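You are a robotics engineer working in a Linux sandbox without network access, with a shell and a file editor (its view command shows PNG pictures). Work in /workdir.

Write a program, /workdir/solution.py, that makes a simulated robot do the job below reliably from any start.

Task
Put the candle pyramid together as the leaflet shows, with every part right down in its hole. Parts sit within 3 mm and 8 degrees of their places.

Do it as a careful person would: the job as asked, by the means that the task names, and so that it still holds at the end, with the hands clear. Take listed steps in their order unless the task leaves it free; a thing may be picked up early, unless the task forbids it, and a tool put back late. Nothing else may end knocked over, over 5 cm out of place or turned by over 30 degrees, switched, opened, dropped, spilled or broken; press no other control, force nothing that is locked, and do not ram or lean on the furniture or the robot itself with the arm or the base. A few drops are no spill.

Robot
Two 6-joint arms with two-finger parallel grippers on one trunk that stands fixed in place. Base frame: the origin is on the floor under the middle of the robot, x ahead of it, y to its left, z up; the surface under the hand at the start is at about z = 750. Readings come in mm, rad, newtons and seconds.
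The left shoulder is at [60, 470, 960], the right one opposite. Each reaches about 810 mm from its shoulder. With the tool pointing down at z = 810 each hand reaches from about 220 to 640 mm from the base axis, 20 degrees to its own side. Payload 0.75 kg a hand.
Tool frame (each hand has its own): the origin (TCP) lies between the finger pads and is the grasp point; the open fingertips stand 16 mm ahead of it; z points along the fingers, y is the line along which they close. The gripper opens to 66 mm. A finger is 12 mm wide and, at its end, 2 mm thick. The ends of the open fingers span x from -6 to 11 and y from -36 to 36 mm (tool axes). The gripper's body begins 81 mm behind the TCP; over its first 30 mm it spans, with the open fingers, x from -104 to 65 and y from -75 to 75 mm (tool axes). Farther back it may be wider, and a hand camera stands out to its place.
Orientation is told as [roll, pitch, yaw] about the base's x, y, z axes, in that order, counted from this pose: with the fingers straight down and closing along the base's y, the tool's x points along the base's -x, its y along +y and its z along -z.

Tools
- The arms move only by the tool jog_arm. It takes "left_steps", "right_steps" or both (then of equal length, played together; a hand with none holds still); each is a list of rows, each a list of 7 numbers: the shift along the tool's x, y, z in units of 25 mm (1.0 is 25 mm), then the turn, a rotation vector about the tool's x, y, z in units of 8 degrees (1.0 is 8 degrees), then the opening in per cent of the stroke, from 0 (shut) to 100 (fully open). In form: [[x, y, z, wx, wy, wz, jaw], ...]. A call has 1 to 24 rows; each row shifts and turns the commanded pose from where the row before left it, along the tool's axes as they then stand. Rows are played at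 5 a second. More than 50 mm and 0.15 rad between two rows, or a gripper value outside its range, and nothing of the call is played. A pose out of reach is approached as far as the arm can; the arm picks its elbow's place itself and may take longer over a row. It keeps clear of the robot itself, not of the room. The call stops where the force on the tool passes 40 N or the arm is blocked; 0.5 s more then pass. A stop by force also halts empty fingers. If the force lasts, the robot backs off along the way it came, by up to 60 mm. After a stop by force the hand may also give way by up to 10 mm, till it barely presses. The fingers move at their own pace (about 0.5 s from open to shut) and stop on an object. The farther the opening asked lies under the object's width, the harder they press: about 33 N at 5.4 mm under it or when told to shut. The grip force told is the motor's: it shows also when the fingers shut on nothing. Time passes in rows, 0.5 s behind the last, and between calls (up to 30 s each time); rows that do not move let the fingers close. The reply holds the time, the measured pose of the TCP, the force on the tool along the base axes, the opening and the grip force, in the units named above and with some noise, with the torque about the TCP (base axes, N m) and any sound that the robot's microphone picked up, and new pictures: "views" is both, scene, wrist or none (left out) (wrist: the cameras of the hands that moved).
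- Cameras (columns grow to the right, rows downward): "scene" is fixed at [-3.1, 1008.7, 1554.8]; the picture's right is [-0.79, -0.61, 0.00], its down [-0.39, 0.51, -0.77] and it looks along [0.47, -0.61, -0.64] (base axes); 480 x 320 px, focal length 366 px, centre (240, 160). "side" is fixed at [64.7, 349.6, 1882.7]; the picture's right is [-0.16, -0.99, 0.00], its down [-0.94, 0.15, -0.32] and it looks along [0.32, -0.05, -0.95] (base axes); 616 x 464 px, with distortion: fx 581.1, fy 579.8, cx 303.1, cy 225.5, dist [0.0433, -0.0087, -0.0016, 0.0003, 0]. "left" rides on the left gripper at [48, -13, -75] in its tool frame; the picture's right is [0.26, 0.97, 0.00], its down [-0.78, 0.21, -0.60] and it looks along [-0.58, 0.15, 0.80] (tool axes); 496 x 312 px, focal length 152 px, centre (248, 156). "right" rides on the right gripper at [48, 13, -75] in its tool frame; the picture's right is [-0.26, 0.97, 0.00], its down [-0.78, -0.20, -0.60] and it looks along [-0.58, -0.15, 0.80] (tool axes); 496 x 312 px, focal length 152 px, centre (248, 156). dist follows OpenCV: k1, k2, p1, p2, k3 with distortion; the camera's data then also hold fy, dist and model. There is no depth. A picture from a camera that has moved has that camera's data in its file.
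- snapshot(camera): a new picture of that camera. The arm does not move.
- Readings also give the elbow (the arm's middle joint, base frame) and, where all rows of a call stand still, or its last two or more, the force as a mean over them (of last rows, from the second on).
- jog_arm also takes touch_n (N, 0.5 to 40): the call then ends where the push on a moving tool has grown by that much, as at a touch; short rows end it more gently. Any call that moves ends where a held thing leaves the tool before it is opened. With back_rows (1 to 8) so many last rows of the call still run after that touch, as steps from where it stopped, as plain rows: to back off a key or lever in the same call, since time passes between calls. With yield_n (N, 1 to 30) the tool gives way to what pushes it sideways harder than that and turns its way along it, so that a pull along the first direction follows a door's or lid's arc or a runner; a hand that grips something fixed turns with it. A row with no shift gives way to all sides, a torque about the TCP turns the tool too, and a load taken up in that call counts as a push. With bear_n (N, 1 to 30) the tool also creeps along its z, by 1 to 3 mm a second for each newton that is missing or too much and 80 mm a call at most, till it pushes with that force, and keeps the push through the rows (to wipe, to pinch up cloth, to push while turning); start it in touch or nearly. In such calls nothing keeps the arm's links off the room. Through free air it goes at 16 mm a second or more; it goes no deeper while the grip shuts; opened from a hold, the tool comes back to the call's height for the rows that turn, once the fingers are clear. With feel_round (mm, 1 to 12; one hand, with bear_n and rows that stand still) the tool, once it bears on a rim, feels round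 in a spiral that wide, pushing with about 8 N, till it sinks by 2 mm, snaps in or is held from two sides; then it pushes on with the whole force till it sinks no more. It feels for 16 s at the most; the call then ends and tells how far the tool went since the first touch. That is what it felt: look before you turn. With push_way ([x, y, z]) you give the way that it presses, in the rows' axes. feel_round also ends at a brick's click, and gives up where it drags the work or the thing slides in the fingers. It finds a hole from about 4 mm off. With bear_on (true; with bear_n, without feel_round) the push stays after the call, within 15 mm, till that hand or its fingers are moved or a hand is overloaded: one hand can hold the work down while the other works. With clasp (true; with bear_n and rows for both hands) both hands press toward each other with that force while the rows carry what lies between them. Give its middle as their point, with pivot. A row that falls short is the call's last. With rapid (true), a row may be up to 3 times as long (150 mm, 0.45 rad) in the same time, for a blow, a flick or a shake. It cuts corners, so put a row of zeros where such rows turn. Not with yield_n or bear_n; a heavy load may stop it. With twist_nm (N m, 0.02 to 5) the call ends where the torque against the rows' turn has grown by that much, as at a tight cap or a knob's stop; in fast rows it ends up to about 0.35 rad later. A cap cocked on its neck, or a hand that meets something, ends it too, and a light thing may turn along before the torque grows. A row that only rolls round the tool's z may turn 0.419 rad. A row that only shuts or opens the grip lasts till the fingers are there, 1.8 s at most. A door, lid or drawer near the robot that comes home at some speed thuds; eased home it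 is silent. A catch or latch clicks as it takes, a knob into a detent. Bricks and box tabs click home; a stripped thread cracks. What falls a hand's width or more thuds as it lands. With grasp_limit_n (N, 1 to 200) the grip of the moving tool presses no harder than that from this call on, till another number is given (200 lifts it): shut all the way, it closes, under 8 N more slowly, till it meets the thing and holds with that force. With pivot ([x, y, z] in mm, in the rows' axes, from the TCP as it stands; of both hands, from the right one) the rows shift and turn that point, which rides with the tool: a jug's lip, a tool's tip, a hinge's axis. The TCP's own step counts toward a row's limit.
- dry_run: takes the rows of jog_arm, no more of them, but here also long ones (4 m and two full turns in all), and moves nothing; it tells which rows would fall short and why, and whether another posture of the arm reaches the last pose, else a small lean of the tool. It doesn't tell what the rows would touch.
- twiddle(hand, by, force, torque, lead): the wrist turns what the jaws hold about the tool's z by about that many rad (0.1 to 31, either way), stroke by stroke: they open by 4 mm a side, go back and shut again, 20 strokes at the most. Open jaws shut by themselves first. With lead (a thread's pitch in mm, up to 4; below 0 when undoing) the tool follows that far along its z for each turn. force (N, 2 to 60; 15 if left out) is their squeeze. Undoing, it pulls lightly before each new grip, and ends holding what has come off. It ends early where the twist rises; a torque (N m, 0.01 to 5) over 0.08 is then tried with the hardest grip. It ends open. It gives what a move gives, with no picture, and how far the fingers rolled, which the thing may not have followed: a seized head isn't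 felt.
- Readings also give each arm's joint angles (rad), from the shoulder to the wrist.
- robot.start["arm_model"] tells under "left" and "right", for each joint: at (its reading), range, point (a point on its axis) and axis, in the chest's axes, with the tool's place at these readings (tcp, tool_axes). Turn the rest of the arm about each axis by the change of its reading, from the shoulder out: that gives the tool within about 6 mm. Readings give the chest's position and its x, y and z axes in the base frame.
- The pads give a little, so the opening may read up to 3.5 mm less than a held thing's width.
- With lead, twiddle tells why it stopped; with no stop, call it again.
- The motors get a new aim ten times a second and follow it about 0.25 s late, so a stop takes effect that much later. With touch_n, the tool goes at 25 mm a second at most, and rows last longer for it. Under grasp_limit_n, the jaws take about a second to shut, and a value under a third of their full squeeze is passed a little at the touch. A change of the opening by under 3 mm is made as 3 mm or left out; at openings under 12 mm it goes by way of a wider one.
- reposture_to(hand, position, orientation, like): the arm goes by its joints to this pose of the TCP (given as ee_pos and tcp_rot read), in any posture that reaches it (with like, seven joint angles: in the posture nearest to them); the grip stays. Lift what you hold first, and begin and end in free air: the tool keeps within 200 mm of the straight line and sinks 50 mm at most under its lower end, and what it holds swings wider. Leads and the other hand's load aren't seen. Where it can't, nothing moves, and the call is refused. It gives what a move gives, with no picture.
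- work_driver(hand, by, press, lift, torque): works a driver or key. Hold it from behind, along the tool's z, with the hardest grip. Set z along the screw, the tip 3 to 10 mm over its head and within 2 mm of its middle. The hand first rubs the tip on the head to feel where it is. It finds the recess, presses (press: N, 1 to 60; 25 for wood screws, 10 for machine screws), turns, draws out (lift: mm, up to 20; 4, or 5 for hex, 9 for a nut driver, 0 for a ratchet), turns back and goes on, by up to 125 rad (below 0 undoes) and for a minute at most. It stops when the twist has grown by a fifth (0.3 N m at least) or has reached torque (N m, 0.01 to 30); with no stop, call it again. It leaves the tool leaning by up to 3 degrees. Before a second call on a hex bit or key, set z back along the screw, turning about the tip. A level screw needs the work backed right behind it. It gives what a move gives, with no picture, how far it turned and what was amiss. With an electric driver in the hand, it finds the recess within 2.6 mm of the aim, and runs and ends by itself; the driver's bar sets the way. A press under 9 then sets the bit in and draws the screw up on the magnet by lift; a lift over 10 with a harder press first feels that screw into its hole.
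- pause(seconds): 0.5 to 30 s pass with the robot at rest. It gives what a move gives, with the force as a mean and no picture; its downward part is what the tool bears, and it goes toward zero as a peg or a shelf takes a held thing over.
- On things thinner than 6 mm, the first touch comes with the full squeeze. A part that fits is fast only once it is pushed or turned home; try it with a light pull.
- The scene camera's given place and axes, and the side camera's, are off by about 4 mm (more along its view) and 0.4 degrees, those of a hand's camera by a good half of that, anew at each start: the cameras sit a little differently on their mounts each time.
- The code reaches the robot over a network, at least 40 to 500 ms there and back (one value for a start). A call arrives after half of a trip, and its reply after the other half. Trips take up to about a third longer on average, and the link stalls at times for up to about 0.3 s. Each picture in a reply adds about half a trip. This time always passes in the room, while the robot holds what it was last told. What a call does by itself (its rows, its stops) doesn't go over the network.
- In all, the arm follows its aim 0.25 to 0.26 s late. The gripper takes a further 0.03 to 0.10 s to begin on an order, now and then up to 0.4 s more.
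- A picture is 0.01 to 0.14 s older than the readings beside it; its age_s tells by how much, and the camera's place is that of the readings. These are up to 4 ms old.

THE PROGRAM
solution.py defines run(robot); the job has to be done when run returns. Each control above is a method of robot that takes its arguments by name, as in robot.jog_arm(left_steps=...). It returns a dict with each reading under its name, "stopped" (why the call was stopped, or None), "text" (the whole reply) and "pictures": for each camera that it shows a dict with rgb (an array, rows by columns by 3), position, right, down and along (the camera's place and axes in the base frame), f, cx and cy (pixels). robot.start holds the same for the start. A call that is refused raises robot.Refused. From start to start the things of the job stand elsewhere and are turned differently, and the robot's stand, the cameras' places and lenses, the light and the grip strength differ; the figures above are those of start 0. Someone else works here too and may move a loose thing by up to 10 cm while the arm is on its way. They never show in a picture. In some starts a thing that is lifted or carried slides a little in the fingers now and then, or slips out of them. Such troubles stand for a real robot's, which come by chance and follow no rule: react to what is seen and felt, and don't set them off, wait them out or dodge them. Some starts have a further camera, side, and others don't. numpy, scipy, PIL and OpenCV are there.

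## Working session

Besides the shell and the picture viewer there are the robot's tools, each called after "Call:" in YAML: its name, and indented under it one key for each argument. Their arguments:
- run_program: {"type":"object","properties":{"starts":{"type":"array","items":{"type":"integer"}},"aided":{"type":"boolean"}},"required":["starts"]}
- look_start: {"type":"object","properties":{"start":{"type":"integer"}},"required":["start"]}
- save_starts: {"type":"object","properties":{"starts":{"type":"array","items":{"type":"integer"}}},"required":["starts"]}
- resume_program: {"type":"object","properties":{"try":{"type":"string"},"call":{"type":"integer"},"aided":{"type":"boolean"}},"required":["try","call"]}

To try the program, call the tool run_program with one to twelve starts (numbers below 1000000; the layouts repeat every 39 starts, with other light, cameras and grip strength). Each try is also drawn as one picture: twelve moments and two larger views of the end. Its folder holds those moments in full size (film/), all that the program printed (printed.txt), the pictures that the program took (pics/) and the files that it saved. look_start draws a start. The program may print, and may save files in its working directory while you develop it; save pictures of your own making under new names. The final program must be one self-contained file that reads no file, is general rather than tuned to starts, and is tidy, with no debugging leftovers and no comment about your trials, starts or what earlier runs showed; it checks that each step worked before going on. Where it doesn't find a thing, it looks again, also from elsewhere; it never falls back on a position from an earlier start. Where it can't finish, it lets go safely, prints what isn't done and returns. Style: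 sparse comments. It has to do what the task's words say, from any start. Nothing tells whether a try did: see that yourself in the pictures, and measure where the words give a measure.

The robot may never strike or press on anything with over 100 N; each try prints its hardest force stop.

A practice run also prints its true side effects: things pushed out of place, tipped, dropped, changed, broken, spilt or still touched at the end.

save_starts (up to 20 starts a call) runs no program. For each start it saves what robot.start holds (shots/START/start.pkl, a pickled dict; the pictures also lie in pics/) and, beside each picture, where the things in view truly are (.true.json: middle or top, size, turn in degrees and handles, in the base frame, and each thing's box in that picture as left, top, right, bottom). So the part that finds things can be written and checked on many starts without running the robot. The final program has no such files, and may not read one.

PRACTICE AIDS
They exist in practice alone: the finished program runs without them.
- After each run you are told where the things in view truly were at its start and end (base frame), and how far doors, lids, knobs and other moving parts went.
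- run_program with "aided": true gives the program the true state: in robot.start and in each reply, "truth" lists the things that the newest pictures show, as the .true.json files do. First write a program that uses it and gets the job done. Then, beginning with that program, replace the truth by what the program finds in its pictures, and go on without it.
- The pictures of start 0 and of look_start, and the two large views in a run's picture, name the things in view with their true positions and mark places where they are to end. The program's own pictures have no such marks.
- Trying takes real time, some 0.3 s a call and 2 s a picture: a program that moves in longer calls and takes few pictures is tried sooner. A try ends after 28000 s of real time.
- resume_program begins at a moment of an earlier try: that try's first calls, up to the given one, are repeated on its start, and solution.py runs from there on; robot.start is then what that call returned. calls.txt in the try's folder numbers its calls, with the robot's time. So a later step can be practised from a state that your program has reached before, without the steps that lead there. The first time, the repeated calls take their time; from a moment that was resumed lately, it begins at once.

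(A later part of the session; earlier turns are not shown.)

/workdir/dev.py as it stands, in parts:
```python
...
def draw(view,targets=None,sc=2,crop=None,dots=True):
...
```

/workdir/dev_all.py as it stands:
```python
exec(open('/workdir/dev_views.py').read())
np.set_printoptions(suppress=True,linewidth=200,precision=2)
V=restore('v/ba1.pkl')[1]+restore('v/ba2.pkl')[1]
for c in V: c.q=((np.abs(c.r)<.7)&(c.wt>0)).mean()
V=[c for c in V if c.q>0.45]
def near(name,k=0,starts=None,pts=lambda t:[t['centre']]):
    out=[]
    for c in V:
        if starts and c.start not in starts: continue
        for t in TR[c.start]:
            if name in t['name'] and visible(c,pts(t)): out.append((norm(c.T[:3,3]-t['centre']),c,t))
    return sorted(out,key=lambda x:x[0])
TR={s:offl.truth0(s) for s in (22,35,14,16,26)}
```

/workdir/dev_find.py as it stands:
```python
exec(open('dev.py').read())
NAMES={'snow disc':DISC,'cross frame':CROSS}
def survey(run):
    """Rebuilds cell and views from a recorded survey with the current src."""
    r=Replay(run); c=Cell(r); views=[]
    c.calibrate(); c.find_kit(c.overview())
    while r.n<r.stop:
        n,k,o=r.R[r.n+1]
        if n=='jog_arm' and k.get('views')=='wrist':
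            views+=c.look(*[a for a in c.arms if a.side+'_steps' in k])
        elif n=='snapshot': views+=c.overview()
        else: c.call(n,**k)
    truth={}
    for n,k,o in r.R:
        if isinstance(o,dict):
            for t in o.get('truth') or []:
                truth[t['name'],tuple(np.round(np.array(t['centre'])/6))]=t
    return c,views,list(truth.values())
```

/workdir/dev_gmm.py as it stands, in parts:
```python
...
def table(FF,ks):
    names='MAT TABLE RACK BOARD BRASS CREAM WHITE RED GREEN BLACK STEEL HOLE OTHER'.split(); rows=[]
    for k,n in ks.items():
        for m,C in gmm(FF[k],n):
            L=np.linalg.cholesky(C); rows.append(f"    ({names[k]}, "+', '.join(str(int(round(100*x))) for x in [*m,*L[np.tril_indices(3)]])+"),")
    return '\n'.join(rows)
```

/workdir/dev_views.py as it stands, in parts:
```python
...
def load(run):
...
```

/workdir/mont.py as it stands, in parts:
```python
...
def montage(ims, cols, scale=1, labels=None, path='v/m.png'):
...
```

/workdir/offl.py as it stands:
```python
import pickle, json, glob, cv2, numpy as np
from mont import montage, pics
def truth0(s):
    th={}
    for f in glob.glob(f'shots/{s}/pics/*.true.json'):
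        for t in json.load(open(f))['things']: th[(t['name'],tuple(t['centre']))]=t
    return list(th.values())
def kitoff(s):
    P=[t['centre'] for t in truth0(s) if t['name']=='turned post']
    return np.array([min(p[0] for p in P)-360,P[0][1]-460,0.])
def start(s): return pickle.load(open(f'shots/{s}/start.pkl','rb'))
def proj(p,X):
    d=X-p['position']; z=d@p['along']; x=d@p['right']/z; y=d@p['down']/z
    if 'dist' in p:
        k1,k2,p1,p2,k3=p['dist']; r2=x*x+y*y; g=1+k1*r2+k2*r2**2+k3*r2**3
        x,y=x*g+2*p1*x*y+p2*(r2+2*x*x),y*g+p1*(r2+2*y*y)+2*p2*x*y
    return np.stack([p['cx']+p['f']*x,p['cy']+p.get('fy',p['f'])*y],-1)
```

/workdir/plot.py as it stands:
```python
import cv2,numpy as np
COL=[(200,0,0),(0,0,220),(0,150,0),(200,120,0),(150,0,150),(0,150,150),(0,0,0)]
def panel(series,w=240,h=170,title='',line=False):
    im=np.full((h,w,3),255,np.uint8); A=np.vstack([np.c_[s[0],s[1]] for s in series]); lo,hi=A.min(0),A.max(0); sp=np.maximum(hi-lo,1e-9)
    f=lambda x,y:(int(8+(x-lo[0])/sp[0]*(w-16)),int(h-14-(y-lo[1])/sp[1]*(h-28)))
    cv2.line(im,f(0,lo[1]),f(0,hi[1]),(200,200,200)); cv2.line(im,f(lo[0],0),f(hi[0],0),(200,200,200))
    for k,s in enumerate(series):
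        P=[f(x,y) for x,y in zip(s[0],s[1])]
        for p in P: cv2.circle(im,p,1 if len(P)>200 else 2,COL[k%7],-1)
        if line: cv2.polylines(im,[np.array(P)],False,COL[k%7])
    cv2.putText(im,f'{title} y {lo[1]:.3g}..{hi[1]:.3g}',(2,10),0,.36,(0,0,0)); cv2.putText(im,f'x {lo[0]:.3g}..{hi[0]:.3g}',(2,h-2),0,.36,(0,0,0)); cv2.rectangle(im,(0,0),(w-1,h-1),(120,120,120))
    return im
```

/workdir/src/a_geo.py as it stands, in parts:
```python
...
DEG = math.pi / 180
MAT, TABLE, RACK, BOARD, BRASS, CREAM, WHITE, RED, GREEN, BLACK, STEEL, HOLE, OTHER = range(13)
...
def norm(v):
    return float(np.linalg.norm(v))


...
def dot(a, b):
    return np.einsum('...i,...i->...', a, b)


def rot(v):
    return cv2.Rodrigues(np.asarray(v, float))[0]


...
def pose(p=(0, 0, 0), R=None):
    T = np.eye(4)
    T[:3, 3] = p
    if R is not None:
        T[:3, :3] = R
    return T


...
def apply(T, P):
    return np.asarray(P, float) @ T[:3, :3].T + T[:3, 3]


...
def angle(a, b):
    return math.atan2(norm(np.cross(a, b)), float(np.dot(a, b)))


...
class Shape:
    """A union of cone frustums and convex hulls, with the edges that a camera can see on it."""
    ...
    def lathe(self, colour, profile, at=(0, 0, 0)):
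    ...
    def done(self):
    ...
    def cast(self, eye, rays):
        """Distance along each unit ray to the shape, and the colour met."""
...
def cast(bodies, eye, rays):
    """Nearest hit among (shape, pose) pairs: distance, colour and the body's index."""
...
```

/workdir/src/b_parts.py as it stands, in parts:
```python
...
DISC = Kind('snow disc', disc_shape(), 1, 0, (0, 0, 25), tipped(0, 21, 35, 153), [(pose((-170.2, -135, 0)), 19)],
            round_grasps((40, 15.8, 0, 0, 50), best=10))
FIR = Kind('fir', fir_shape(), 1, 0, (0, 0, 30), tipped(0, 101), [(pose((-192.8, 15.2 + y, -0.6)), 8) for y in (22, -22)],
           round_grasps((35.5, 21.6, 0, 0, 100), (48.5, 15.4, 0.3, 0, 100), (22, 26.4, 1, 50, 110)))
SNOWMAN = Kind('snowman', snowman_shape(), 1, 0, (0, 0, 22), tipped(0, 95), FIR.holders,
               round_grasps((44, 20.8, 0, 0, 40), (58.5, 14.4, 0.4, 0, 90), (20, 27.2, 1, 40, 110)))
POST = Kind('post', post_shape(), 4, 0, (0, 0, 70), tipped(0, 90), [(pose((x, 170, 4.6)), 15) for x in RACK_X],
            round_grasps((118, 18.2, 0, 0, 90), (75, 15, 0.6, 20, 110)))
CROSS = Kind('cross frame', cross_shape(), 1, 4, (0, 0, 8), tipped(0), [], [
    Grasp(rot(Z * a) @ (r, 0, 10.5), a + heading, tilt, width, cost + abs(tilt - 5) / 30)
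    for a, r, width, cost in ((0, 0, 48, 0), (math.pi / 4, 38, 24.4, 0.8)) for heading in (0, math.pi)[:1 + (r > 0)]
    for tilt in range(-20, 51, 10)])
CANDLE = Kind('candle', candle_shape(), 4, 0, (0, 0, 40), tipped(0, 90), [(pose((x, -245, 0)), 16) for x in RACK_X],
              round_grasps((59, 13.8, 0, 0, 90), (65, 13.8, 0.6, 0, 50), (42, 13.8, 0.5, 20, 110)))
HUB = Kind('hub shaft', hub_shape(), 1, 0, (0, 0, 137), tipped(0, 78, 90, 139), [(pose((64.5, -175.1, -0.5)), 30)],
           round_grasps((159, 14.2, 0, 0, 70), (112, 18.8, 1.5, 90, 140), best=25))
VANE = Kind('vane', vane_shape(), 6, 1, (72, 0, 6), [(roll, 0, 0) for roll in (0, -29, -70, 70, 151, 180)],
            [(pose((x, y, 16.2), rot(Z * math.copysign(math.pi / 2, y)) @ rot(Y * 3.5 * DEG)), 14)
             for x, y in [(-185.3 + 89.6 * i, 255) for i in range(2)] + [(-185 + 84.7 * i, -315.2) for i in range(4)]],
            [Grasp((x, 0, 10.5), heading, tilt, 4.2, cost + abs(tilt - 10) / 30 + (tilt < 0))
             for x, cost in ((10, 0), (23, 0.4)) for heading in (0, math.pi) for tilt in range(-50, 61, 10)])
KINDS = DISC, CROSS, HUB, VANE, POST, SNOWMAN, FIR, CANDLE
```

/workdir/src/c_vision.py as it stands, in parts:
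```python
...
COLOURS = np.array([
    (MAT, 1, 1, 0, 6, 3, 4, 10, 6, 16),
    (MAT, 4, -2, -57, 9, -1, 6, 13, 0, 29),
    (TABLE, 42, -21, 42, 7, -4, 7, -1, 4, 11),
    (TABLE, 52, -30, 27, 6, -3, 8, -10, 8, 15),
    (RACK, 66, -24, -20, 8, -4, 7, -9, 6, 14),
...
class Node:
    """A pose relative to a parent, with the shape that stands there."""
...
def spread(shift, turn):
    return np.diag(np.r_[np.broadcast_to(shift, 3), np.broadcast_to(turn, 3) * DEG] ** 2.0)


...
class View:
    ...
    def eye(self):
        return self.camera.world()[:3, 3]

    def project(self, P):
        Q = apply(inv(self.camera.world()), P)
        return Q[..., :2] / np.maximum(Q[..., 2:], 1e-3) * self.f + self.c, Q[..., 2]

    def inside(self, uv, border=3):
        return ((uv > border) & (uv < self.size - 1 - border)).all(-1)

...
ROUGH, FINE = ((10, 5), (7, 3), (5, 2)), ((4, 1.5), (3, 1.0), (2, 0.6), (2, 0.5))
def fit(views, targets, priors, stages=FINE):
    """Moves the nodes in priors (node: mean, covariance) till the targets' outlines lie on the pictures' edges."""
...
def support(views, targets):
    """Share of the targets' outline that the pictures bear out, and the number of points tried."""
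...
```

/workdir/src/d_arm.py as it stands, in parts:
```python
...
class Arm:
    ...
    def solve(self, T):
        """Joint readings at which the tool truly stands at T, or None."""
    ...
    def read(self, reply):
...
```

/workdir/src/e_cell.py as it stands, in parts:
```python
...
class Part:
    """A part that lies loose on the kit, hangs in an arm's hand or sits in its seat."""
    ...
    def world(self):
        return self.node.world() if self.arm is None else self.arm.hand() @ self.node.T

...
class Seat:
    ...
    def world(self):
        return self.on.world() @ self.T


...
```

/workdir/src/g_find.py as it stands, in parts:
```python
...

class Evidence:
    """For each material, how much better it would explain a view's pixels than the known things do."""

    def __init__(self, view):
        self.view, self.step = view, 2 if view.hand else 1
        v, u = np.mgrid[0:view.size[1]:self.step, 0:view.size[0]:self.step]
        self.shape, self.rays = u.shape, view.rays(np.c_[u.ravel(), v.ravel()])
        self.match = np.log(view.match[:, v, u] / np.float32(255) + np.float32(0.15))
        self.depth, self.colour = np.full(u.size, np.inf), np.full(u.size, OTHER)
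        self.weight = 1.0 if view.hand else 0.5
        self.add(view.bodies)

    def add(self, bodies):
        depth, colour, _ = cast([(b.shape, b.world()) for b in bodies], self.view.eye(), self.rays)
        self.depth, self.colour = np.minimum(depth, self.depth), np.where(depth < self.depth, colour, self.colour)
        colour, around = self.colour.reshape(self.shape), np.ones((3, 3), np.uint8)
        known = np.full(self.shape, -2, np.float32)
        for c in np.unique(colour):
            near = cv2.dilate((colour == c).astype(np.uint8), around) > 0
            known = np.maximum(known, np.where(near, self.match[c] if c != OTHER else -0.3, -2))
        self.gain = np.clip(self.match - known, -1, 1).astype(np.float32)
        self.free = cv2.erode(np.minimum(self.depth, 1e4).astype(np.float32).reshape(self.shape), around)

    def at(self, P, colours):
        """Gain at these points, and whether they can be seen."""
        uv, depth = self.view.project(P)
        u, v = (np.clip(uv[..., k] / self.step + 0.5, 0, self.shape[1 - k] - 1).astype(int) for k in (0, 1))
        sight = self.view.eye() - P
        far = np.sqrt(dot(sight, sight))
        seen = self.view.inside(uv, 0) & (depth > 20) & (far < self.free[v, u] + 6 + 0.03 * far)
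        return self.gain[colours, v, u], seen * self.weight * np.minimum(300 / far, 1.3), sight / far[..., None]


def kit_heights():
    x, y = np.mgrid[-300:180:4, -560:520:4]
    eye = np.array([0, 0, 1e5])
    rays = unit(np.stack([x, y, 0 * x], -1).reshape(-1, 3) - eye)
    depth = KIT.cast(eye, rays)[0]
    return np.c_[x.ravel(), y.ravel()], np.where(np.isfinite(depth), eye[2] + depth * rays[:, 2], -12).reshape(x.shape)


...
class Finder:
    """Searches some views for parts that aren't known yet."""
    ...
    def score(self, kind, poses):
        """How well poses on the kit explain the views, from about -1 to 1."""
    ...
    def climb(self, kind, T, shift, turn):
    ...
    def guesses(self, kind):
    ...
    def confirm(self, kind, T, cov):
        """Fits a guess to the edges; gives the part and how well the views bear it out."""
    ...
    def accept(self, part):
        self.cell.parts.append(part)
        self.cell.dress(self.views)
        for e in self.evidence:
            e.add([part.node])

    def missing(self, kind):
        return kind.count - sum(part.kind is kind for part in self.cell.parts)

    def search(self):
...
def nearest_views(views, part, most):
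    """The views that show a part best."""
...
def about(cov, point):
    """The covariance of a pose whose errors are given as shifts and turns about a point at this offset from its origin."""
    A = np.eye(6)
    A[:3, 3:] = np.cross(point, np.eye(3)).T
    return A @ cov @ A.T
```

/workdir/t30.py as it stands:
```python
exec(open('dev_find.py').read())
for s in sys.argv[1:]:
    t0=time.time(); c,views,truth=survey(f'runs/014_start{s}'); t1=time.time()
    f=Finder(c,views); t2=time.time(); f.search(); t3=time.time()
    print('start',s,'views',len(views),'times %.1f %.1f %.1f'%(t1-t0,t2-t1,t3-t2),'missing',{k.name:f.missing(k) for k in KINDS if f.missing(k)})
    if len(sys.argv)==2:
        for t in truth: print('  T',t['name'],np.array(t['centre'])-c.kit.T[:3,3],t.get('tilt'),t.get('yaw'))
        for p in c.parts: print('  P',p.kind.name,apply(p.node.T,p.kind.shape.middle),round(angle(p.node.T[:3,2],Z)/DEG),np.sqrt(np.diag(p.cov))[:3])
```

```bash
cd /workdir && cat > t31.py <<'EOF'
exec(open('dev_find.py').read())
c,views,truth=survey(f'runs/014_start{sys.argv[1]}')
f=Finder(c,views); f.search()
for kind in (POST,CANDLE):
    for T,_ in kind.holders:
        print(kind.name,T[:3,3],f.score(kind,T[None]))
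c2=Finder(c,views)
ims=[draw(v,[p.node for p in c.parts],sc=1) for v in views[2:]]
montage([cv2.resize(i,(496,312)) for i in ims],3)
EOF
cat mont.py; python t31.py 0
```

```text
import sys, pickle, cv2, numpy as np
def pics(run):
    L=pickle.load(open(f'{run}/log.pkl','rb')); out=[]
    for i,(n,k,o) in enumerate(L):
        for c,p in o.get('pictures',{}).items():
            out.append((i,c,p,o))
    return out
def montage(ims, cols, scale=1, labels=None, path='v/m.png'):
    ims=[cv2.resize(i,None,fx=scale,fy=scale,interpolation=cv2.INTER_CUBIC) if scale!=1 else i.copy() for i in ims]
    h=max(i.shape[0] for i in ims); w=max(i.shape[1] for i in ims)
    rows=(len(ims)+cols-1)//cols
    M=np.zeros((rows*h,cols*w,3),np.uint8)
    for k,i in enumerate(ims):
        if labels: cv2.putText(i,str(labels[k]),(3,16),0,0.55,(0,255,255),2)
        M[k//cols*h:k//cols*h+i.shape[0],k%cols*w:k%cols*w+i.shape[1]]=i
    cv2.imwrite(path,M[:,:,::-1])
if __name__=='__main__':
    P=[p for p in pics(sys.argv[1]) if p[1] in ('left','right') and p[0]>0]
    sel=[int(x) for x in sys.argv[4:]]
    if sel: P=[p for p in P if p[0] in sel]
    montage([p[2]['rgb'] for p in P],int(sys.argv[2]),float(sys.argv[3]),[p[0] for p in P])
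post [-165.   170.     4.6] [-0.02]
post [-85.  170.    4.6] [-0.02]
post [ -5.  170.    4.6] [-0.05]
post [ 75.  170.    4.6] [0.18]
candle [-165. -245.    0.] [-0.17]
candle [ -85. -245.    0.] [-0.15]
candle [  -5. -245.    0.] [-0.13]
candle [  75. -245.    0.] [-0.]
```

View /workdir/v/m.png

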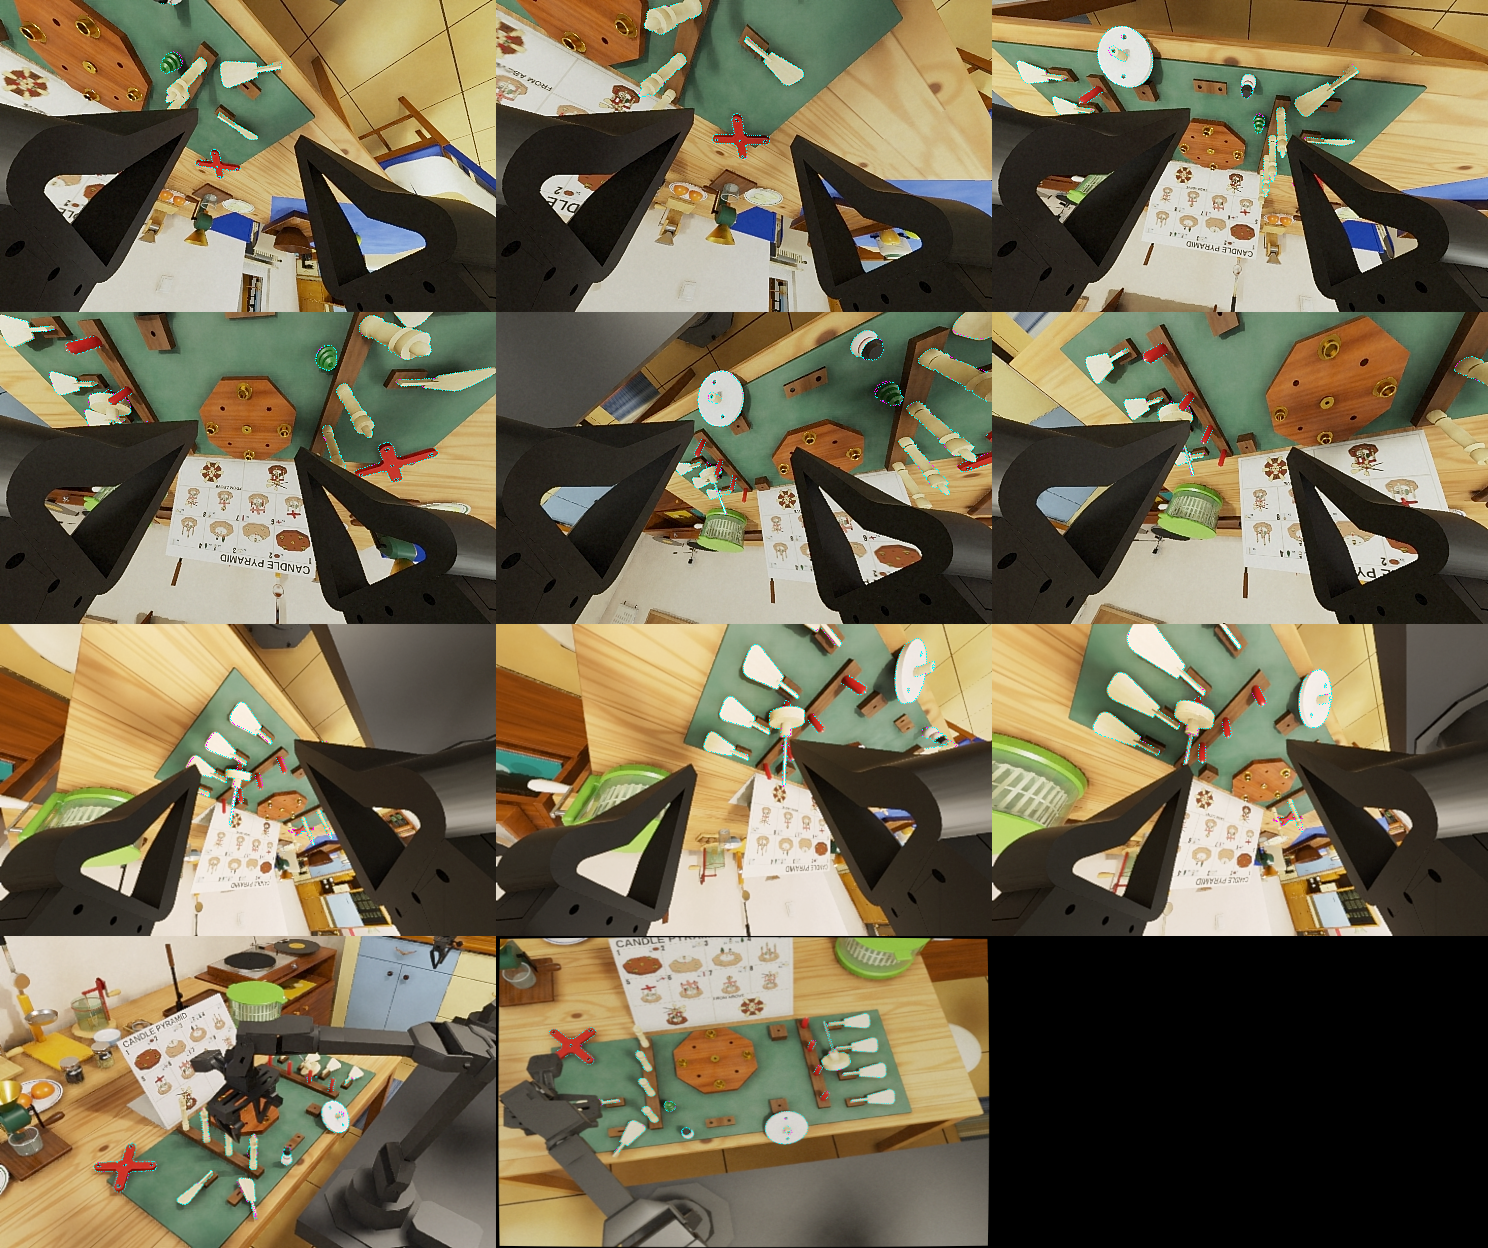

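```bash
cd /workdir && cat > t31.py <<'EOF'
exec(open('dev_find.py').read())
c,views,truth=survey(f'runs/014_start{sys.argv[1]}')
f=Finder(c,views); f.search()
ims=[]
for kind in (POST,CANDLE):
    T=kind.holders[3][0]; W=c.kit.T@T
    for i,e in enumerate(f.evidence):
        g,seen,sight=e.at(apply(W,kind.skin),kind.colours); w=seen*np.maximum(dot(kind.normals@W[:3,:3].T,sight),0)
        if w.sum()>1:
            print(kind.name,i,'w %.1f gain %.2f'%(w.sum(),(w*g).sum()/w.sum()),'dist %.0f'%norm(e.view.eye()-W[:3,3]))
            n=Node(T,c.kit,kind.shape); e.view.bodies.append(n)
            uv=e.view.project(apply(W,kind.key))[0]; u,v=np.clip(uv,25,e.view.size-25).astype(int)
            ims.append(draw(e.view,[n],sc=3,crop=(u-25,v-25,u+25,v+25))); e.view.bodies.remove(n)
montage(ims,8)
EOF
python t31.py 0
```

```text
post 0 w 14.6 gain 0.06 dist 601
post 3 w 10.0 gain 0.59 dist 394
post 4 w 7.9 gain 0.07 dist 531
post 6 w 15.9 gain 0.19 dist 526
post 7 w 19.2 gain 0.13 dist 453
post 8 w 11.9 gain 0.17 dist 835
post 10 w 14.8 gain 0.21 dist 674
post 11 w 4.6 gain 0.34 dist 1106
post 12 w 2.7 gain 0.42 dist 1245
candle 1 w 9.0 gain 0.02 dist 549
candle 6 w 22.7 gain -0.17 dist 564
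candle 7 w 28.3 gain 0.19 dist 433
candle 8 w 26.6 gain -0.13 dist 542
candle 9 w 30.9 gain -0.04 dist 441
candle 12 w 3.7 gain 0.78 dist 1265
```

View /workdir/v/m.png

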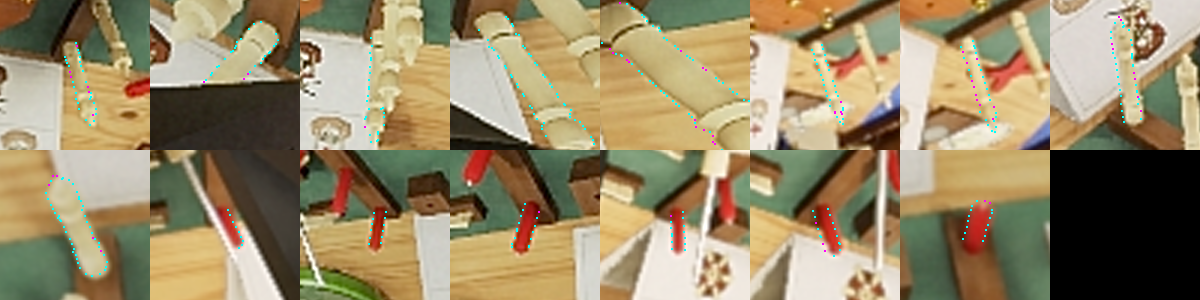

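```bash
cd /workdir && python - <<'EOF'
s=open('src/g_find.py').read()
a=s.index('class Evidence:'); b=s.index('def kit_heights')
s=s[:a]+'''class Evidence:
    """For each material, how much better it would explain a view's pixels than the known things do."""

    LOG = np.round(50 * np.log(np.arange(256) / 255 + 0.15)).astype(np.int8)

    def __init__(self, view):
        self.view = view
        self.v, self.u = np.mgrid[0:view.rgb.shape[0]:2, 0:view.rgb.shape[1]:2]
        self.depth, self.colour = np.full(self.u.shape, 1e4, np.float32), np.full(self.u.shape, OTHER, np.uint8)
        self.add(view.bodies)

    def add(self, bodies):
        view, around = self.view, np.ones((3, 3), np.uint8)
        rays = view.rays(np.c_[self.u.ravel(), self.v.ravel()] + 0.5)
        depth, colour, _ = (a.reshape(self.u.shape) for a in cast([(b.shape, b.world()) for b in bodies], view.eye(), rays))
        nearer = depth < self.depth
        self.depth[nearer], self.colour[nearer] = depth[nearer], colour[nearer]
        self.free = cv2.erode(self.depth, around)
        colour, match = self.colour.repeat(2, 0).repeat(2, 1)[:len(view.rgb), :view.rgb.shape[1]], self.LOG[view.match]
        known = np.full(colour.shape, -100, np.int8)
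        for c in np.unique(colour):
            near = cv2.dilate((colour == c).astype(np.uint8), around) > 0
            known[near] = np.maximum(known[near], match[c][near] if c != OTHER else -35)
        self.gain = np.clip(match - known, -50, 50)

    def at(self, P, colours):
        """Gain at these points, the weight of the view there and the way to the camera."""
        uv, depth = self.view.project(P)
        u, v = (np.clip(uv[..., k] + 0.5, 0, self.view.size[k] - 1).astype(int) for k in (0, 1))
        sight = self.view.eye() - P
        far = np.sqrt(dot(sight, sight))
        seen = self.view.inside(uv, 0) & (depth > 20) & (far < self.free[v // 2, u // 2] + 6 + 0.03 * far)
        return self.gain[colours, v, u] / 50, seen * np.minimum(self.view.f[0] / np.maximum(depth, 20), 0.9) * 2, sight / far[..., None]


'''+s[b:]
open('src/g_find.py','w').write(s)
EOF
python t31.py 0; python t30.py 3 9 12 14 16 26 29 31 34
```

```text
post 0 w 14.9 gain -0.04 dist 601
post 3 w 11.9 gain 0.00 dist 394
post 4 w 8.6 gain -0.01 dist 531
post 6 w 24.5 gain -0.00 dist 526
post 7 w 34.8 gain -0.01 dist 453
post 8 w 13.4 gain 0.00 dist 835
post 10 w 16.0 gain -0.00 dist 674
post 11 w 22.7 gain -0.03 dist 1106
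post 12 w 21.6 gain -0.02 dist 1245
candle 1 w 8.5 gain 0.44 dist 549
candle 6 w 24.5 gain 0.10 dist 564
candle 7 w 28.9 gain 0.51 dist 433
candle 8 w 28.2 gain 0.13 dist 542
candle 9 w 31.9 gain 0.21 dist 441
candle 12 w 29.2 gain 0.77 dist 1265
start 3 views 13 times 2.4 0.6 18.5 missing {'vane': 3, 'post': 1, 'snowman': 1, 'fir': 1, 'candle': 1}
start 9 views 13 times 2.4 0.7 14.6 missing {'snow disc': 1, 'vane': 1, 'fir': 1}
start 12 views 13 times 2.3 0.6 11.9 missing {'vane': 2}
start 14 views 13 times 2.2 0.6 11.0 missing {'vane': 4, 'candle': 1}
start 16 views 13 times 2.3 0.7 10.4 missing {'vane': 2, 'fir': 1}
start 26 views 13 times 2.2 0.6 15.8 missing {'hub shaft': 1, 'vane': 4, 'snowman': 1, 'fir': 1, 'candle': 1}
start 29 views 13 times 2.3 0.6 12.7 missing {'hub shaft': 1, 'vane': 4, 'snowman': 1, 'candle': 1}
start 31 views 13 times 2.3 0.6 12.4 missing {'snowman': 1}
start 34 views 13 times 2.4 0.6 15.1 missing {'cross frame': 1, 'hub shaft': 1, 'vane': 5}
```

```bash
cd /workdir && cat > t32.py <<'EOF'
exec(open('dev_find.py').read())
TN={'snow disc':DISC,'wooden fir':FIR,'wooden snowman':SNOWMAN,'turned post':POST,'pyramid candle':CANDLE,'cross frame':CROSS,'hub shaft':HUB,'wooden vane':VANE}
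ims=[]
for s in sys.argv[1:]:
    c,views,truth=survey(f'runs/014_start{s}')
    f=Finder(c,views); f.search(); print('start',s)
    for kind in KINDS:
        if not f.missing(kind): continue
        T=[(np.array(t['centre'])-c.kit.T[:3,3],t['tilt']) for t in truth if TN[t['name']] is kind]
        T=[t for t in T if all(norm(t[0]-apply(p.node.T,kind.shape.middle))>25 for p in c.parts if p.kind is kind)]
        print(' ',kind.name,f.missing(kind),[(np.round(a).astype(int).tolist(),b) for a,b in T],'holders',[round(f.score(kind,H[None])[0],2) for H,_ in kind.holders])
        G=f.guesses(kind)+[H for H,_ in kind.holders if f.score(kind,H[None])[0]>0.1]
        cl=sorted((f.climb(kind,U,(4,4,5),(7,7,7)) for U in G),key=lambda x:-x[0])
        for sc,U in cl[:2]:
            p,q=f.confirm(kind,U,spread(4,7)); col=f.score(kind,p.node.T[None])[0]
            print('     climb %.2f at'%sc,np.round(apply(U,kind.shape.middle)).astype(int),round(angle(U[:3,2],Z)/DEG),'-> q %.2f col %.2f'%(q,col))
EOF
python t32.py 3 14 26 34
```

```text
start 3
  vane 3 [([-184, -367, 15], 4)] holders [np.float64(-0.07), np.float64(-0.04), np.float64(0.15), np.float64(0.12), np.float64(-0.05), np.float64(0.33)]
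     climb 0.54 at [-165 -575    8] 7 -> q 0.54 col 0.53
     climb 0.54 at [-111 -575    4] 40 -> q 0.54 col 0.53
  post 1 [([76, 168, 76], 0)] holders [np.float64(-0.02), np.float64(-0.02), np.float64(-0.02), np.float64(0.45)]
     climb 0.53 at [-133 -575    6] 98 -> q 0.48 col 0.52
     climb 0.52 at [ -96 -576    3] 90 -> q 0.47 col 0.50
  snowman 1 [([-72, 130, 31], 0)] holders [np.float64(-0.86), np.float64(-0.82)]
     climb 0.80 at [ -99 -391   14] 107 -> q 0.60 col 0.74
     climb 0.79 at [-183 -396   16] 105 -> q 0.76 col 0.75
  fir 1 [([-39, 211, 32], 0)] holders [np.float64(-0.89), np.float64(-0.9)]
     climb 0.09 at [-41 215  33] 5 -> q 0.00 col 0.05
     climb -0.04 at [-38 209  15] 89 -> q 0.00 col -0.09
  candle 1 [([76, -247, 35], 0)] holders [np.float64(-0.17), np.float64(-0.39), np.float64(-0.22), np.float64(-0.04)]
     climb -0.12 at [  83 -253   21] 79 -> q 0.00 col -0.18
start 14
  vane 4 [([-208, 303, 2], 30), ([-211, -394, 2], 30)] holders [np.float64(-0.21), np.float64(-0.02), np.float64(-0.47), np.float64(0.17), np.float64(-0.04), np.float64(-0.31)]
     climb 0.57 at [-173 -584    1] 164 -> q 0.65 col 0.56
     climb 0.57 at [-161 -577    2] 25 -> q 0.72 col 0.56
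  snowman 1 [([-182, 212, 31], 0)] holders [np.float64(-0.83), np.float64(-0.8)]
     climb 0.84 at [ -98 -387   20] 120 -> q 0.84 col 0.79
     climb 0.83 at [ -97 -397   19] 118 -> q 0.78 col 0.81
  candle 1 [([78, -246, 35], 0)] holders [np.float64(-0.16), np.float64(-0.16), np.float64(-0.17), np.float64(0.16)]
     climb 0.20 at [  75 -244   33] 3 -> q 0.98 col 0.20
     climb 0.14 at [  75 -243   44] 1 -> q 0.00 col 0.11
start 26
  hub shaft 1 [([-18, -239, 22], 76)] holders [np.float64(-0.28)]
     climb 0.45 at [ -56 -555   61] 133 -> q 0.50 col 0.44
     climb 0.42 at [ -53 -615   21] 70 -> q 0.43 col 0.41
  vane 4 [([-186, -366, 15], 4)] holders [np.float64(-0.05), np.float64(-0.03), np.float64(0.14), np.float64(0.06), np.float64(0.09), np.float64(-0.38)]
     climb 0.58 at [-100 -579    8] 55 -> q 0.58 col 0.57
     climb 0.58 at [ -59 -578   11] 41 -> q 0.57 col 0.57
  post 1 [([74, 169, 76], 0)] holders [np.float64(-0.02), np.float64(-0.01), np.float64(-0.01), np.float64(0.5)]
     climb 0.58 at [-128 -570    7] 81 -> q 0.55 col 0.56
     climb 0.57 at [ -94 -579    4] 98 -> q 0.51 col 0.57
  snowman 1 [([-214, -34, 31], 0)] holders [np.float64(-0.88), np.float64(-0.87)]
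     climb 0.87 at [ -97 -387   19] 121 -> q 0.79 col 0.83
     climb 0.84 at [-183 -395   18] 113 -> q 0.77 col 0.79
  fir 1 [([-211, 115, 32], 0)] holders [np.float64(-0.85), np.float64(-0.91)]
     climb 0.37 at [-209  116   31] 3 -> q 0.75 col 0.34
     climb 0.11 at [-204  113   28] 125 -> q 0.00 col 0.06
  candle 1 [([74, -246, 35], 0)] holders [np.float64(-0.15), np.float64(-0.86), np.float64(-0.19), np.float64(-0.07)]
     climb 0.07 at [ -54 -294   38] 25 -> q 0.00 col 0.05
     climb -0.08 at [  81 -251   25] 76 -> q 0.00 col -0.09
start 34
  cross frame 1 [([19, 291, 5], 0)] holders []
     climb 0.23 at [ 15 261   6] 2 -> q 0.40 col 0.28
     climb 0.11 at [-14 308   6] 2 -> q 0.00 col 0.09
  hub shaft 1 [([-166, -3, 33], 90)] holders [np.float64(-0.34)]
     climb 0.47 at [-239 -581   70] 138 -> q 0.52 col 0.46
     climb 0.46 at [-162  491   73] 145 -> q 0.45 col 0.44
  vane 5 [([-217, 305, 6], 4), ([-177, -362, 15], 4)] holders [np.float64(-0.85), np.float64(-0.03), np.float64(-0.3), np.float64(0.14), np.float64(0.19), np.float64(0.2)]
     climb 0.57 at [-173  525   27] 34 -> q 0.47 col 0.54
     climb 0.57 at [-173  529   16] 17 -> q 0.52 col 0.56
  candle 1 [([83, -242, 35], 0)] holders [np.float64(-0.17), np.float64(-0.19), np.float64(-0.19), np.float64(0.05)]
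     climb 0.95 at [ -8 303  13] 84 -> q 0.82 col 0.93
     climb 0.95 at [-10 320   9] 91 -> q 0.89 col 0.89
```

```bash
cd /workdir && cat dev_gmm.py t10.py
```

```text
def gmm(F,k,it=40):
    F=F[np.random.default_rng(0).permutation(len(F))[:20000]]
    u=np.linalg.svd(F-F.mean(0),full_matrices=False)[0][:,0]; R=np.eye(k)[np.minimum((np.argsort(np.argsort(u))*k)//len(u),k-1)]; w=np.ones(len(F))[:,None]
    for _ in range(it):
        P=[];out=[];Wn=[]
        for j in range(k):
            r=R[:,j]*(w[:,j] if w.shape[1]==k else 1); m=r@F/r.sum(); C=((F-m)*r[:,None]).T@(F-m)/R[:,j].sum()+np.diag([.025,.025,.06])**2
            d=dot((F-m)@np.linalg.inv(C),F-m); P.append(R[:,j].mean()/np.sqrt(np.linalg.det(C))*(1+d/6)**-4.5); Wn.append(9/(6+d)); out.append((m,C))
        P=np.array(P).T; R=P/(P.sum(1,keepdims=True)); w=np.array(Wn).T
    return out
def table(FF,ks):
    names='MAT TABLE RACK BOARD BRASS CREAM WHITE RED GREEN BLACK STEEL HOLE OTHER'.split(); rows=[]
    for k,n in ks.items():
        for m,C in gmm(FF[k],n):
            L=np.linalg.cholesky(C); rows.append(f"    ({names[k]}, "+', '.join(str(int(round(100*x))) for x in [*m,*L[np.tril_indices(3)]])+"),")
    return '\n'.join(rows)
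exec(open('dev_all.py').read()); KS0=kit_shape(**KP); exec(open('src/b_parts.py').read())
SH={'turned post':post_shape(),'pyramid candle':candle_shape(),'wooden fir':fir_shape(),'wooden snowman':snowman_shape(),'snow disc':disc_shape(),'cross frame':cross_shape(),'hub shaft':hub_shape()}
from collections import defaultdict
D=defaultdict(list); mats=defaultdict(list)
for c in V:
    if c.q<0.6: continue
    bodies=[(KS0,c.kit)]; bad=[]
    for t in TR[c.start]:
        if t['name'] in SH and t['tilt']<2: bodies.append((SH[t['name']],pose([*t['centre'][:2],t['foot_top_z'][0]],rot(Z*t['yaw']*DEG))))
        else: bodies.append((Shape().lathe(OTHER,[(65,0),(65,45)]).done(),pose([*t['centre'][:2],762])))
    v,u=np.mgrid[0:c.h:2,0:c.w:2]; d,col,w=cast(bodies,c.T[:3,3],c.rays(np.c_[u.ravel(),v.ravel()]*1.))
    P=c.T[:3,3]+c.rays(np.c_[u.ravel(),v.ravel()]*1.)*np.minimum(d,1e4)[:,None]-c.kit[:3,3]
    col[(col==TABLE)&((P[:,0]>125)|(np.abs(P[:,1])>520))]=OTHER; col[(col==WHITE)&(w==0)]=OTHER
    col=col.reshape(u.shape).astype(np.uint8); k=np.ones((3,3),np.uint8); ok=(cv2.erode(col,k)==cv2.dilate(col,k))&~c.mask[::2,::2]
    fm=cv2.erode(c.mask.astype(np.uint8),np.ones((15,15),np.uint8))[::2,::2]>0; fm[145:]=0; col[fm]=13; ok|=fm
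    im=c.img[::2,::2]; m=np.median(im[ok&(col==MAT)],0); mats[c.run,c.hand].append(m)
    for k in range(14):
        px=im[ok&(col==k)]
        if len(px): D[k,c.run,c.hand].append(px[np.random.permutation(len(px))[:150]])

from plot import *
ims=[]; names='MAT TABLE RACK BOARD BRASS CREAM WHITE RED GREEN BLACK STEEL HOLE OTHER FING'.split()
for ax in (0,1):
  for grp in ((0,8,6,5,9,13),(1,2,3,4,5,7)):
    S=[]
    for k in grp:
        F=[]
        for (kk,r,h),px in D.items():
            if kk==k:
                px=np.vstack(px); px=px[np.random.permutation(len(px))[:70]]; l=np.log(px+12)-np.log(np.median(mats[r,h],0)+12); F.append(np.c_[l[:,0]-l[:,1],l[:,2]-l[:,1],l.mean(1)])
        F=np.vstack(F); S.append((F[:,0],F[:,1+ax]))
    ims.append(panel(S,480,360,' '.join(names[k] for k in grp)))
montage(ims,2)
exec(open('dev_gmm.py').read())
FF=defaultdict(list)
for (k,r,h),px in D.items():
    l=np.log(np.vstack(px)+12)-np.log(np.median(mats[r,h],0)+12); FF[9 if k==13 else k].append(np.c_[l[:,0]-l[:,1],l[:,2]-l[:,1],l.mean(1)])
FF={k:np.vstack(v) for k,v in FF.items()}
open('v/colours.txt','w').write(table(FF,{0:2,1:2,2:2,3:2,4:2,5:2,6:2,7:2,8:1,9:1})); print(open('v/colours.txt').read())
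```

```bash
cd /workdir && cat > t33.py <<'EOF'
exec(open('dev_find.py').read())
from collections import defaultdict
TN={'snow disc':DISC,'wooden fir':FIR,'wooden snowman':SNOWMAN,'turned post':POST,'pyramid candle':CANDLE,'cross frame':CROSS,'hub shaft':HUB,'wooden vane':VANE}
D=defaultdict(list); M={}
for s in (0,3,9,12,14,16,26,29,31,34):
    c,views,truth=survey(f'runs/014_start{s}'); f=Finder(c,views); off=kit_true=offl.kitoff(s)+(525,290,762)
    def add(kind,T,cov,least):
        p=Part(kind,c.kit.T@T,cov,c.kit)
        for v in views: v.bodies.append(p.node)
        nv=nearest_views(views,p,5); fit(nv,[p.node],{p.node:(T,about(cov,T[:3,:3]@kind.key))},ROUGH[2:]+FINE[:3]); q=support(nv,[p.node])[0]
        for v in views: v.bodies.remove(p.node)
        if q>least: f.accept(p)
        return q>least
    bad=[]
    for t in truth:
        kind=TN[t['name']]; ctr=np.array(t['centre'])-off
        if t['tilt']<2 and kind is not VANE:
            if not add(kind,pose((*ctr[:2],t['foot_top_z'][0]-762),rot(Z*t['yaw']*DEG)),spread(1,1),0.4): bad.append(t)
        elif kind is not VANE: bad.append(t)
    for H,_ in VANE.holders: add(VANE,H,spread(1,1),0.6)
    f.search()
    bad=[t for t in bad if all(norm(np.array(t['centre'])-apply(p.world(),p.kind.shape.middle))>25 for p in c.parts)]
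    for v in views:
        name=('left' if v.eye()[1]>60 and False else None)
        cam=[k for k,n in c.fixed.items() if n is v.camera] or [a.side for a in c.arms if np.allclose(a.mount,v.camera.T)]; cam=cam[0]
        vv,u=np.mgrid[0:v.size[1],0:v.size[0]]; uv=np.c_[u.ravel(),vv.ravel()]*1.
        d,col,w=cast([(b.shape,b.world()) for b in v.bodies]+[(Shape().lathe(OTHER,[(90,-30),(90,70)]).done(),pose(t['centre'])) for t in bad],v.eye(),v.rays(uv))
        P=v.eye()+v.rays(uv)*np.minimum(d,1e4)[:,None]-c.kit.T[:3,3]; col[(col==TABLE)&((P[:,0]>125)|(np.abs(P[:,1])>470))]=OTHER
        col=col.reshape(u.shape).astype(np.uint8); k=np.ones((3,3),np.uint8); ok=cv2.erode(col,k)==cv2.dilate(col,k)
        im=cv2.GaussianBlur(v.rgb.astype(np.float32),(0,0),0.5)[:v.size[1]]; M[s,cam]=c.mats.get(cam)
        for k in range(OTHER):
            px=im[ok&(col==k)]
            if len(px): D[k,s,cam].append(px[np.random.permutation(len(px))[:250]])
    print(s,'missing',{k.name:f.missing(k) for k in KINDS if f.missing(k)})
D={k:np.vstack(v) for k,v in D.items()}
pickle.dump((D,M),open('v/colour_samples.pkl','wb'))
for (s,cam),m in M.items():
    if cam in('left','right'): print(s,cam[0],m.astype(int),*[f"{n}{np.median(D[k,s,cam],0).astype(int)}" for n,k in (('m',MAT),('c',CREAM),('w',WHITE),('r',RED),('g',GREEN)) if (k,s,cam) in D])
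EOF
python t33.py
```

```text
0 missing {'snow disc': 1, 'vane': 1}
3 missing {'hub shaft': 1}
9 missing {'snow disc': 1, 'vane': 1}
12 missing {}
14 missing {'vane': 3}
16 missing {'vane': 1}
26 missing {'hub shaft': 1, 'vane': 1}
29 missing {'hub shaft': 1}
31 missing {}
34 missing {'hub shaft': 1, 'vane': 1}
0 l [ 79 111  80] m[ 73 104  75] c[194 182 130] w[195 191 177] r[171  27  18] g[34 82 31]
0 r [114 145 110] m[111 138 104] c[240 227 202] w[197 186 163] r[179  29  19] g[33 84 27]
3 l [105 138 103] m[ 83 115  84] c[191 184 142] w[202 205 205] r[164  34  22] g[38 81 32]
3 r [124 152 113] m[124 149 111] c[240 229 210] w[246 239 228] r[187  30  18] g[24 47 14]
9 l [ 84 111  80] m[ 79 108  77] c[182 171 121] w[182 178 164] r[165  34  21] g[ 59 108  48]
9 r [110 138 102] m[106 132  96] c[219 211 183] w[182 171 145] r[174  25  16] g[33 79 23]
12 l [ 77 101  68] m[ 79 107  72] c[195 185 128] w[207 208 200] r[165  29  18] g[ 55 114  40]
12 r [ 91 114  82] m[ 92 116  82] c[198 194 177] w[205 207 204] r[154  22  13] g[39 78 27]
14 l [107 136 101] m[104 136 100] c[212 203 153] w[227 223 213] r[191  40  26] g[ 49 134  43]
14 r [116 142 109] m[120 146 112] c[231 221 208] w[235 230 225] r[187  29  19] g[ 43 105  34]
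16 l [ 97 124  85] m[ 87 112  76] c[201 182 125] w[219 210 200] r[182  34  20] g[32 73 23]
16 r [118 137  94] m[121 138  94] c[250 222 191] w[251 227 208] r[202  28  16] g[43 82 24]
26 l [ 84 105  75] m[ 78 102  71] c[177 165 124] w[193 187 181] r[162  32  20] g[42 93 33]
26 r [126 156 118] m[115 138 102] c[219 212 198] w[227 224 217] r[188  51  36] g[44 91 34]
29 l [ 96 122  84] m[ 91 120  81] c[223 206 145] w[234 228 219] r[192  37  23] g[ 44 122  36]
29 r [115 139 102] m[109 131  95] c[218 208 193] w[218 212 207] r[175  29  17] g[39 89 27]
31 l [ 82 110  78] m[ 78 109  77] c[189 180 135] w[208 211 209] r[165  29  18] g[ 37 112  34]
31 r [103 131  97] m[106 133  97] c[223 217 198] w[228 228 223] r[164  24  15] g[34 96 28]
34 l [111 136 100] m[107 137  99] c[219 212 167] w[215 213 211] r[200  49  31] g[ 85 145  65]
34 r [112 132  94] m[111 132  93] c[215 203 181] w[226 218 208] r[173  27  16]
```

```bash
cd /workdir && cat > t34.py <<'EOF'
exec(open('dev.py').read()); exec(open('dev_gmm.py').read())
D,M=pickle.load(open('v/colour_samples.pkl','rb'))
names='MAT TABLE RACK BOARD BRASS CREAM WHITE RED GREEN BLACK STEEL HOLE OTHER'.split()
def feats(top):
    FF={}
    g=(lambda x: np.log(x+12)) if top is None else (lambda x: np.log((x+12)/(top-x)*top))
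    for (k,s,cam),px in D.items():
        if M[s,cam] is None: continue
        px=px[np.random.default_rng(0).permutation(len(px))[:600]]
        l=g(px)-g(M[s,cam]); FF.setdefault(k,[]).append(np.c_[l[:,0]-l[:,1],l[:,2]-l[:,1],l.mean(1)])
    return {k:np.vstack(v) for k,v in FF.items()}
def conf(FF,C,other=0.15):
    out=[]
    for k in sorted(FF):
        like=np.zeros((OTHER+1,len(FF[k])))
        for row in C:
            L=np.zeros((3,3)); L[np.tril_indices(3)]=row[4:]*0.013
            d=np.linalg.solve(L,(FF[k]-row[1:4]/100).T); like[int(row[0])]+=(1+(d*d).sum(0)/6)**-4*np.linalg.det(L)**-.5
        like[OTHER]=other; m=np.sqrt(like/like.sum(0)); out.append('%s %.2f/%.2f'%(names[k][:3],m[k].mean(),np.percentile(m[k],15)))
    print('  '.join(out))
FF=feats(None); print({names[k]:len(v) for k,v in FF.items()}); conf(FF,COLOURS)
ks={0:2,1:2,2:2,3:2,4:2,5:3,6:2,7:3,8:2,9:2}
for top in (None,450,340):
    FF=feats(top); tb=table(FF,ks); C=np.vstack([np.array(eval('['+tb+']'),float),COLOURS[-1:]]); conf(FF,C)
    if top is None: print(tb)
EOF
python t34.py
```

```text
{'MAT': 17000, 'TABLE': 17000, 'RACK': 16828, 'BOARD': 16600, 'BRASS': 12078, 'CREAM': 16977, 'WHITE': 14561, 'RED': 17000, 'GREEN': 8574, 'BLACK': 14434, 'STEEL': 374}
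MAT 0.94/0.94  TAB 0.67/0.53  RAC 0.82/0.68  BOA 0.74/0.41  BRA 0.83/0.58  CRE 0.52/0.20  WHI 0.94/0.90  RED 0.92/0.88  GRE 0.91/0.86  BLA 0.71/0.42  STE 0.34/0.23
MAT 0.92/0.91  TAB 0.68/0.56  RAC 0.70/0.58  BOA 0.76/0.57  BRA 0.80/0.50  CRE 0.75/0.65  WHI 0.76/0.69  RED 0.97/0.98  GRE 0.95/0.94  BLA 0.78/0.64  STE 0.25/0.15
    (MAT, 1, 1, 3, 6, 2, 4, 7, 7, 14),
    (MAT, 2, -5, -58, 8, -1, 6, -4, 1, 23),
    (TABLE, 59, -39, -14, 8, -3, 11, -2, 0, 22),
    (TABLE, 40, -23, 36, 7, -4, 6, 1, 6, 13),
    (RACK, 63, -26, -25, 8, -3, 8, -5, 6, 18),
    (RACK, 65, -32, -102, 10, -3, 12, 4, 6, 31),
    (BOARD, 89, -54, -79, 13, -8, 14, -9, 6, 28),
    (BOARD, 80, -56, -16, 11, -7, 12, -5, 6, 13),
    (BRASS, 62, -86, -29, 12, -17, 24, -19, 12, 18),
    (BRASS, 85, -105, -88, 14, 11, 25, -11, -7, 19),
    (CREAM, 40, -23, 11, 6, -6, 8, -13, 12, 17),
    (CREAM, 30, 0, 55, 5, -3, 8, 2, 12, 13),
    (CREAM, 25, 19, 65, 4, -1, 5, 6, 4, 12),
    (WHITE, 24, 26, 70, 4, 1, 5, 6, 8, 12),
    (WHITE, 32, 10, 32, 7, 0, 8, -5, 16, 15),
    (RED, 181, -1, -81, 15, 6, 8, -3, 7, 21),
    (RED, 164, 1, -35, 12, 0, 6, -1, 3, 14),
    (RED, 121, 2, -25, 27, -4, 9, -17, 12, 16),
    (GREEN, -43, -64, -106, 18, 13, 15, 5, -2, 35),
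    (GREEN, -44, -52, -37, 22, 20, 7, 23, 9, 22),
    (BLACK, 34, 7, -118, 6, -1, 7, -2, 6, 30),
    (BLACK, 35, 5, -10, 17, -17, 18, -37, 4, 44),
MAT 0.93/0.92  TAB 0.75/0.61  RAC 0.71/0.62  BOA 0.83/0.65  BRA 0.82/0.55  CRE 0.77/0.65  WHI 0.82/0.71  RED 0.97/0.97  GRE 0.95/0.94  BLA 0.83/0.68  STE 0.23/0.12
MAT 0.93/0.92  TAB 0.79/0.64  RAC 0.72/0.63  BOA 0.84/0.69  BRA 0.82/0.56  CRE 0.79/0.66  WHI 0.82/0.68  RED 0.97/0.97  GRE 0.95/0.94  BLA 0.85/0.72  STE 0.18/0.08
```

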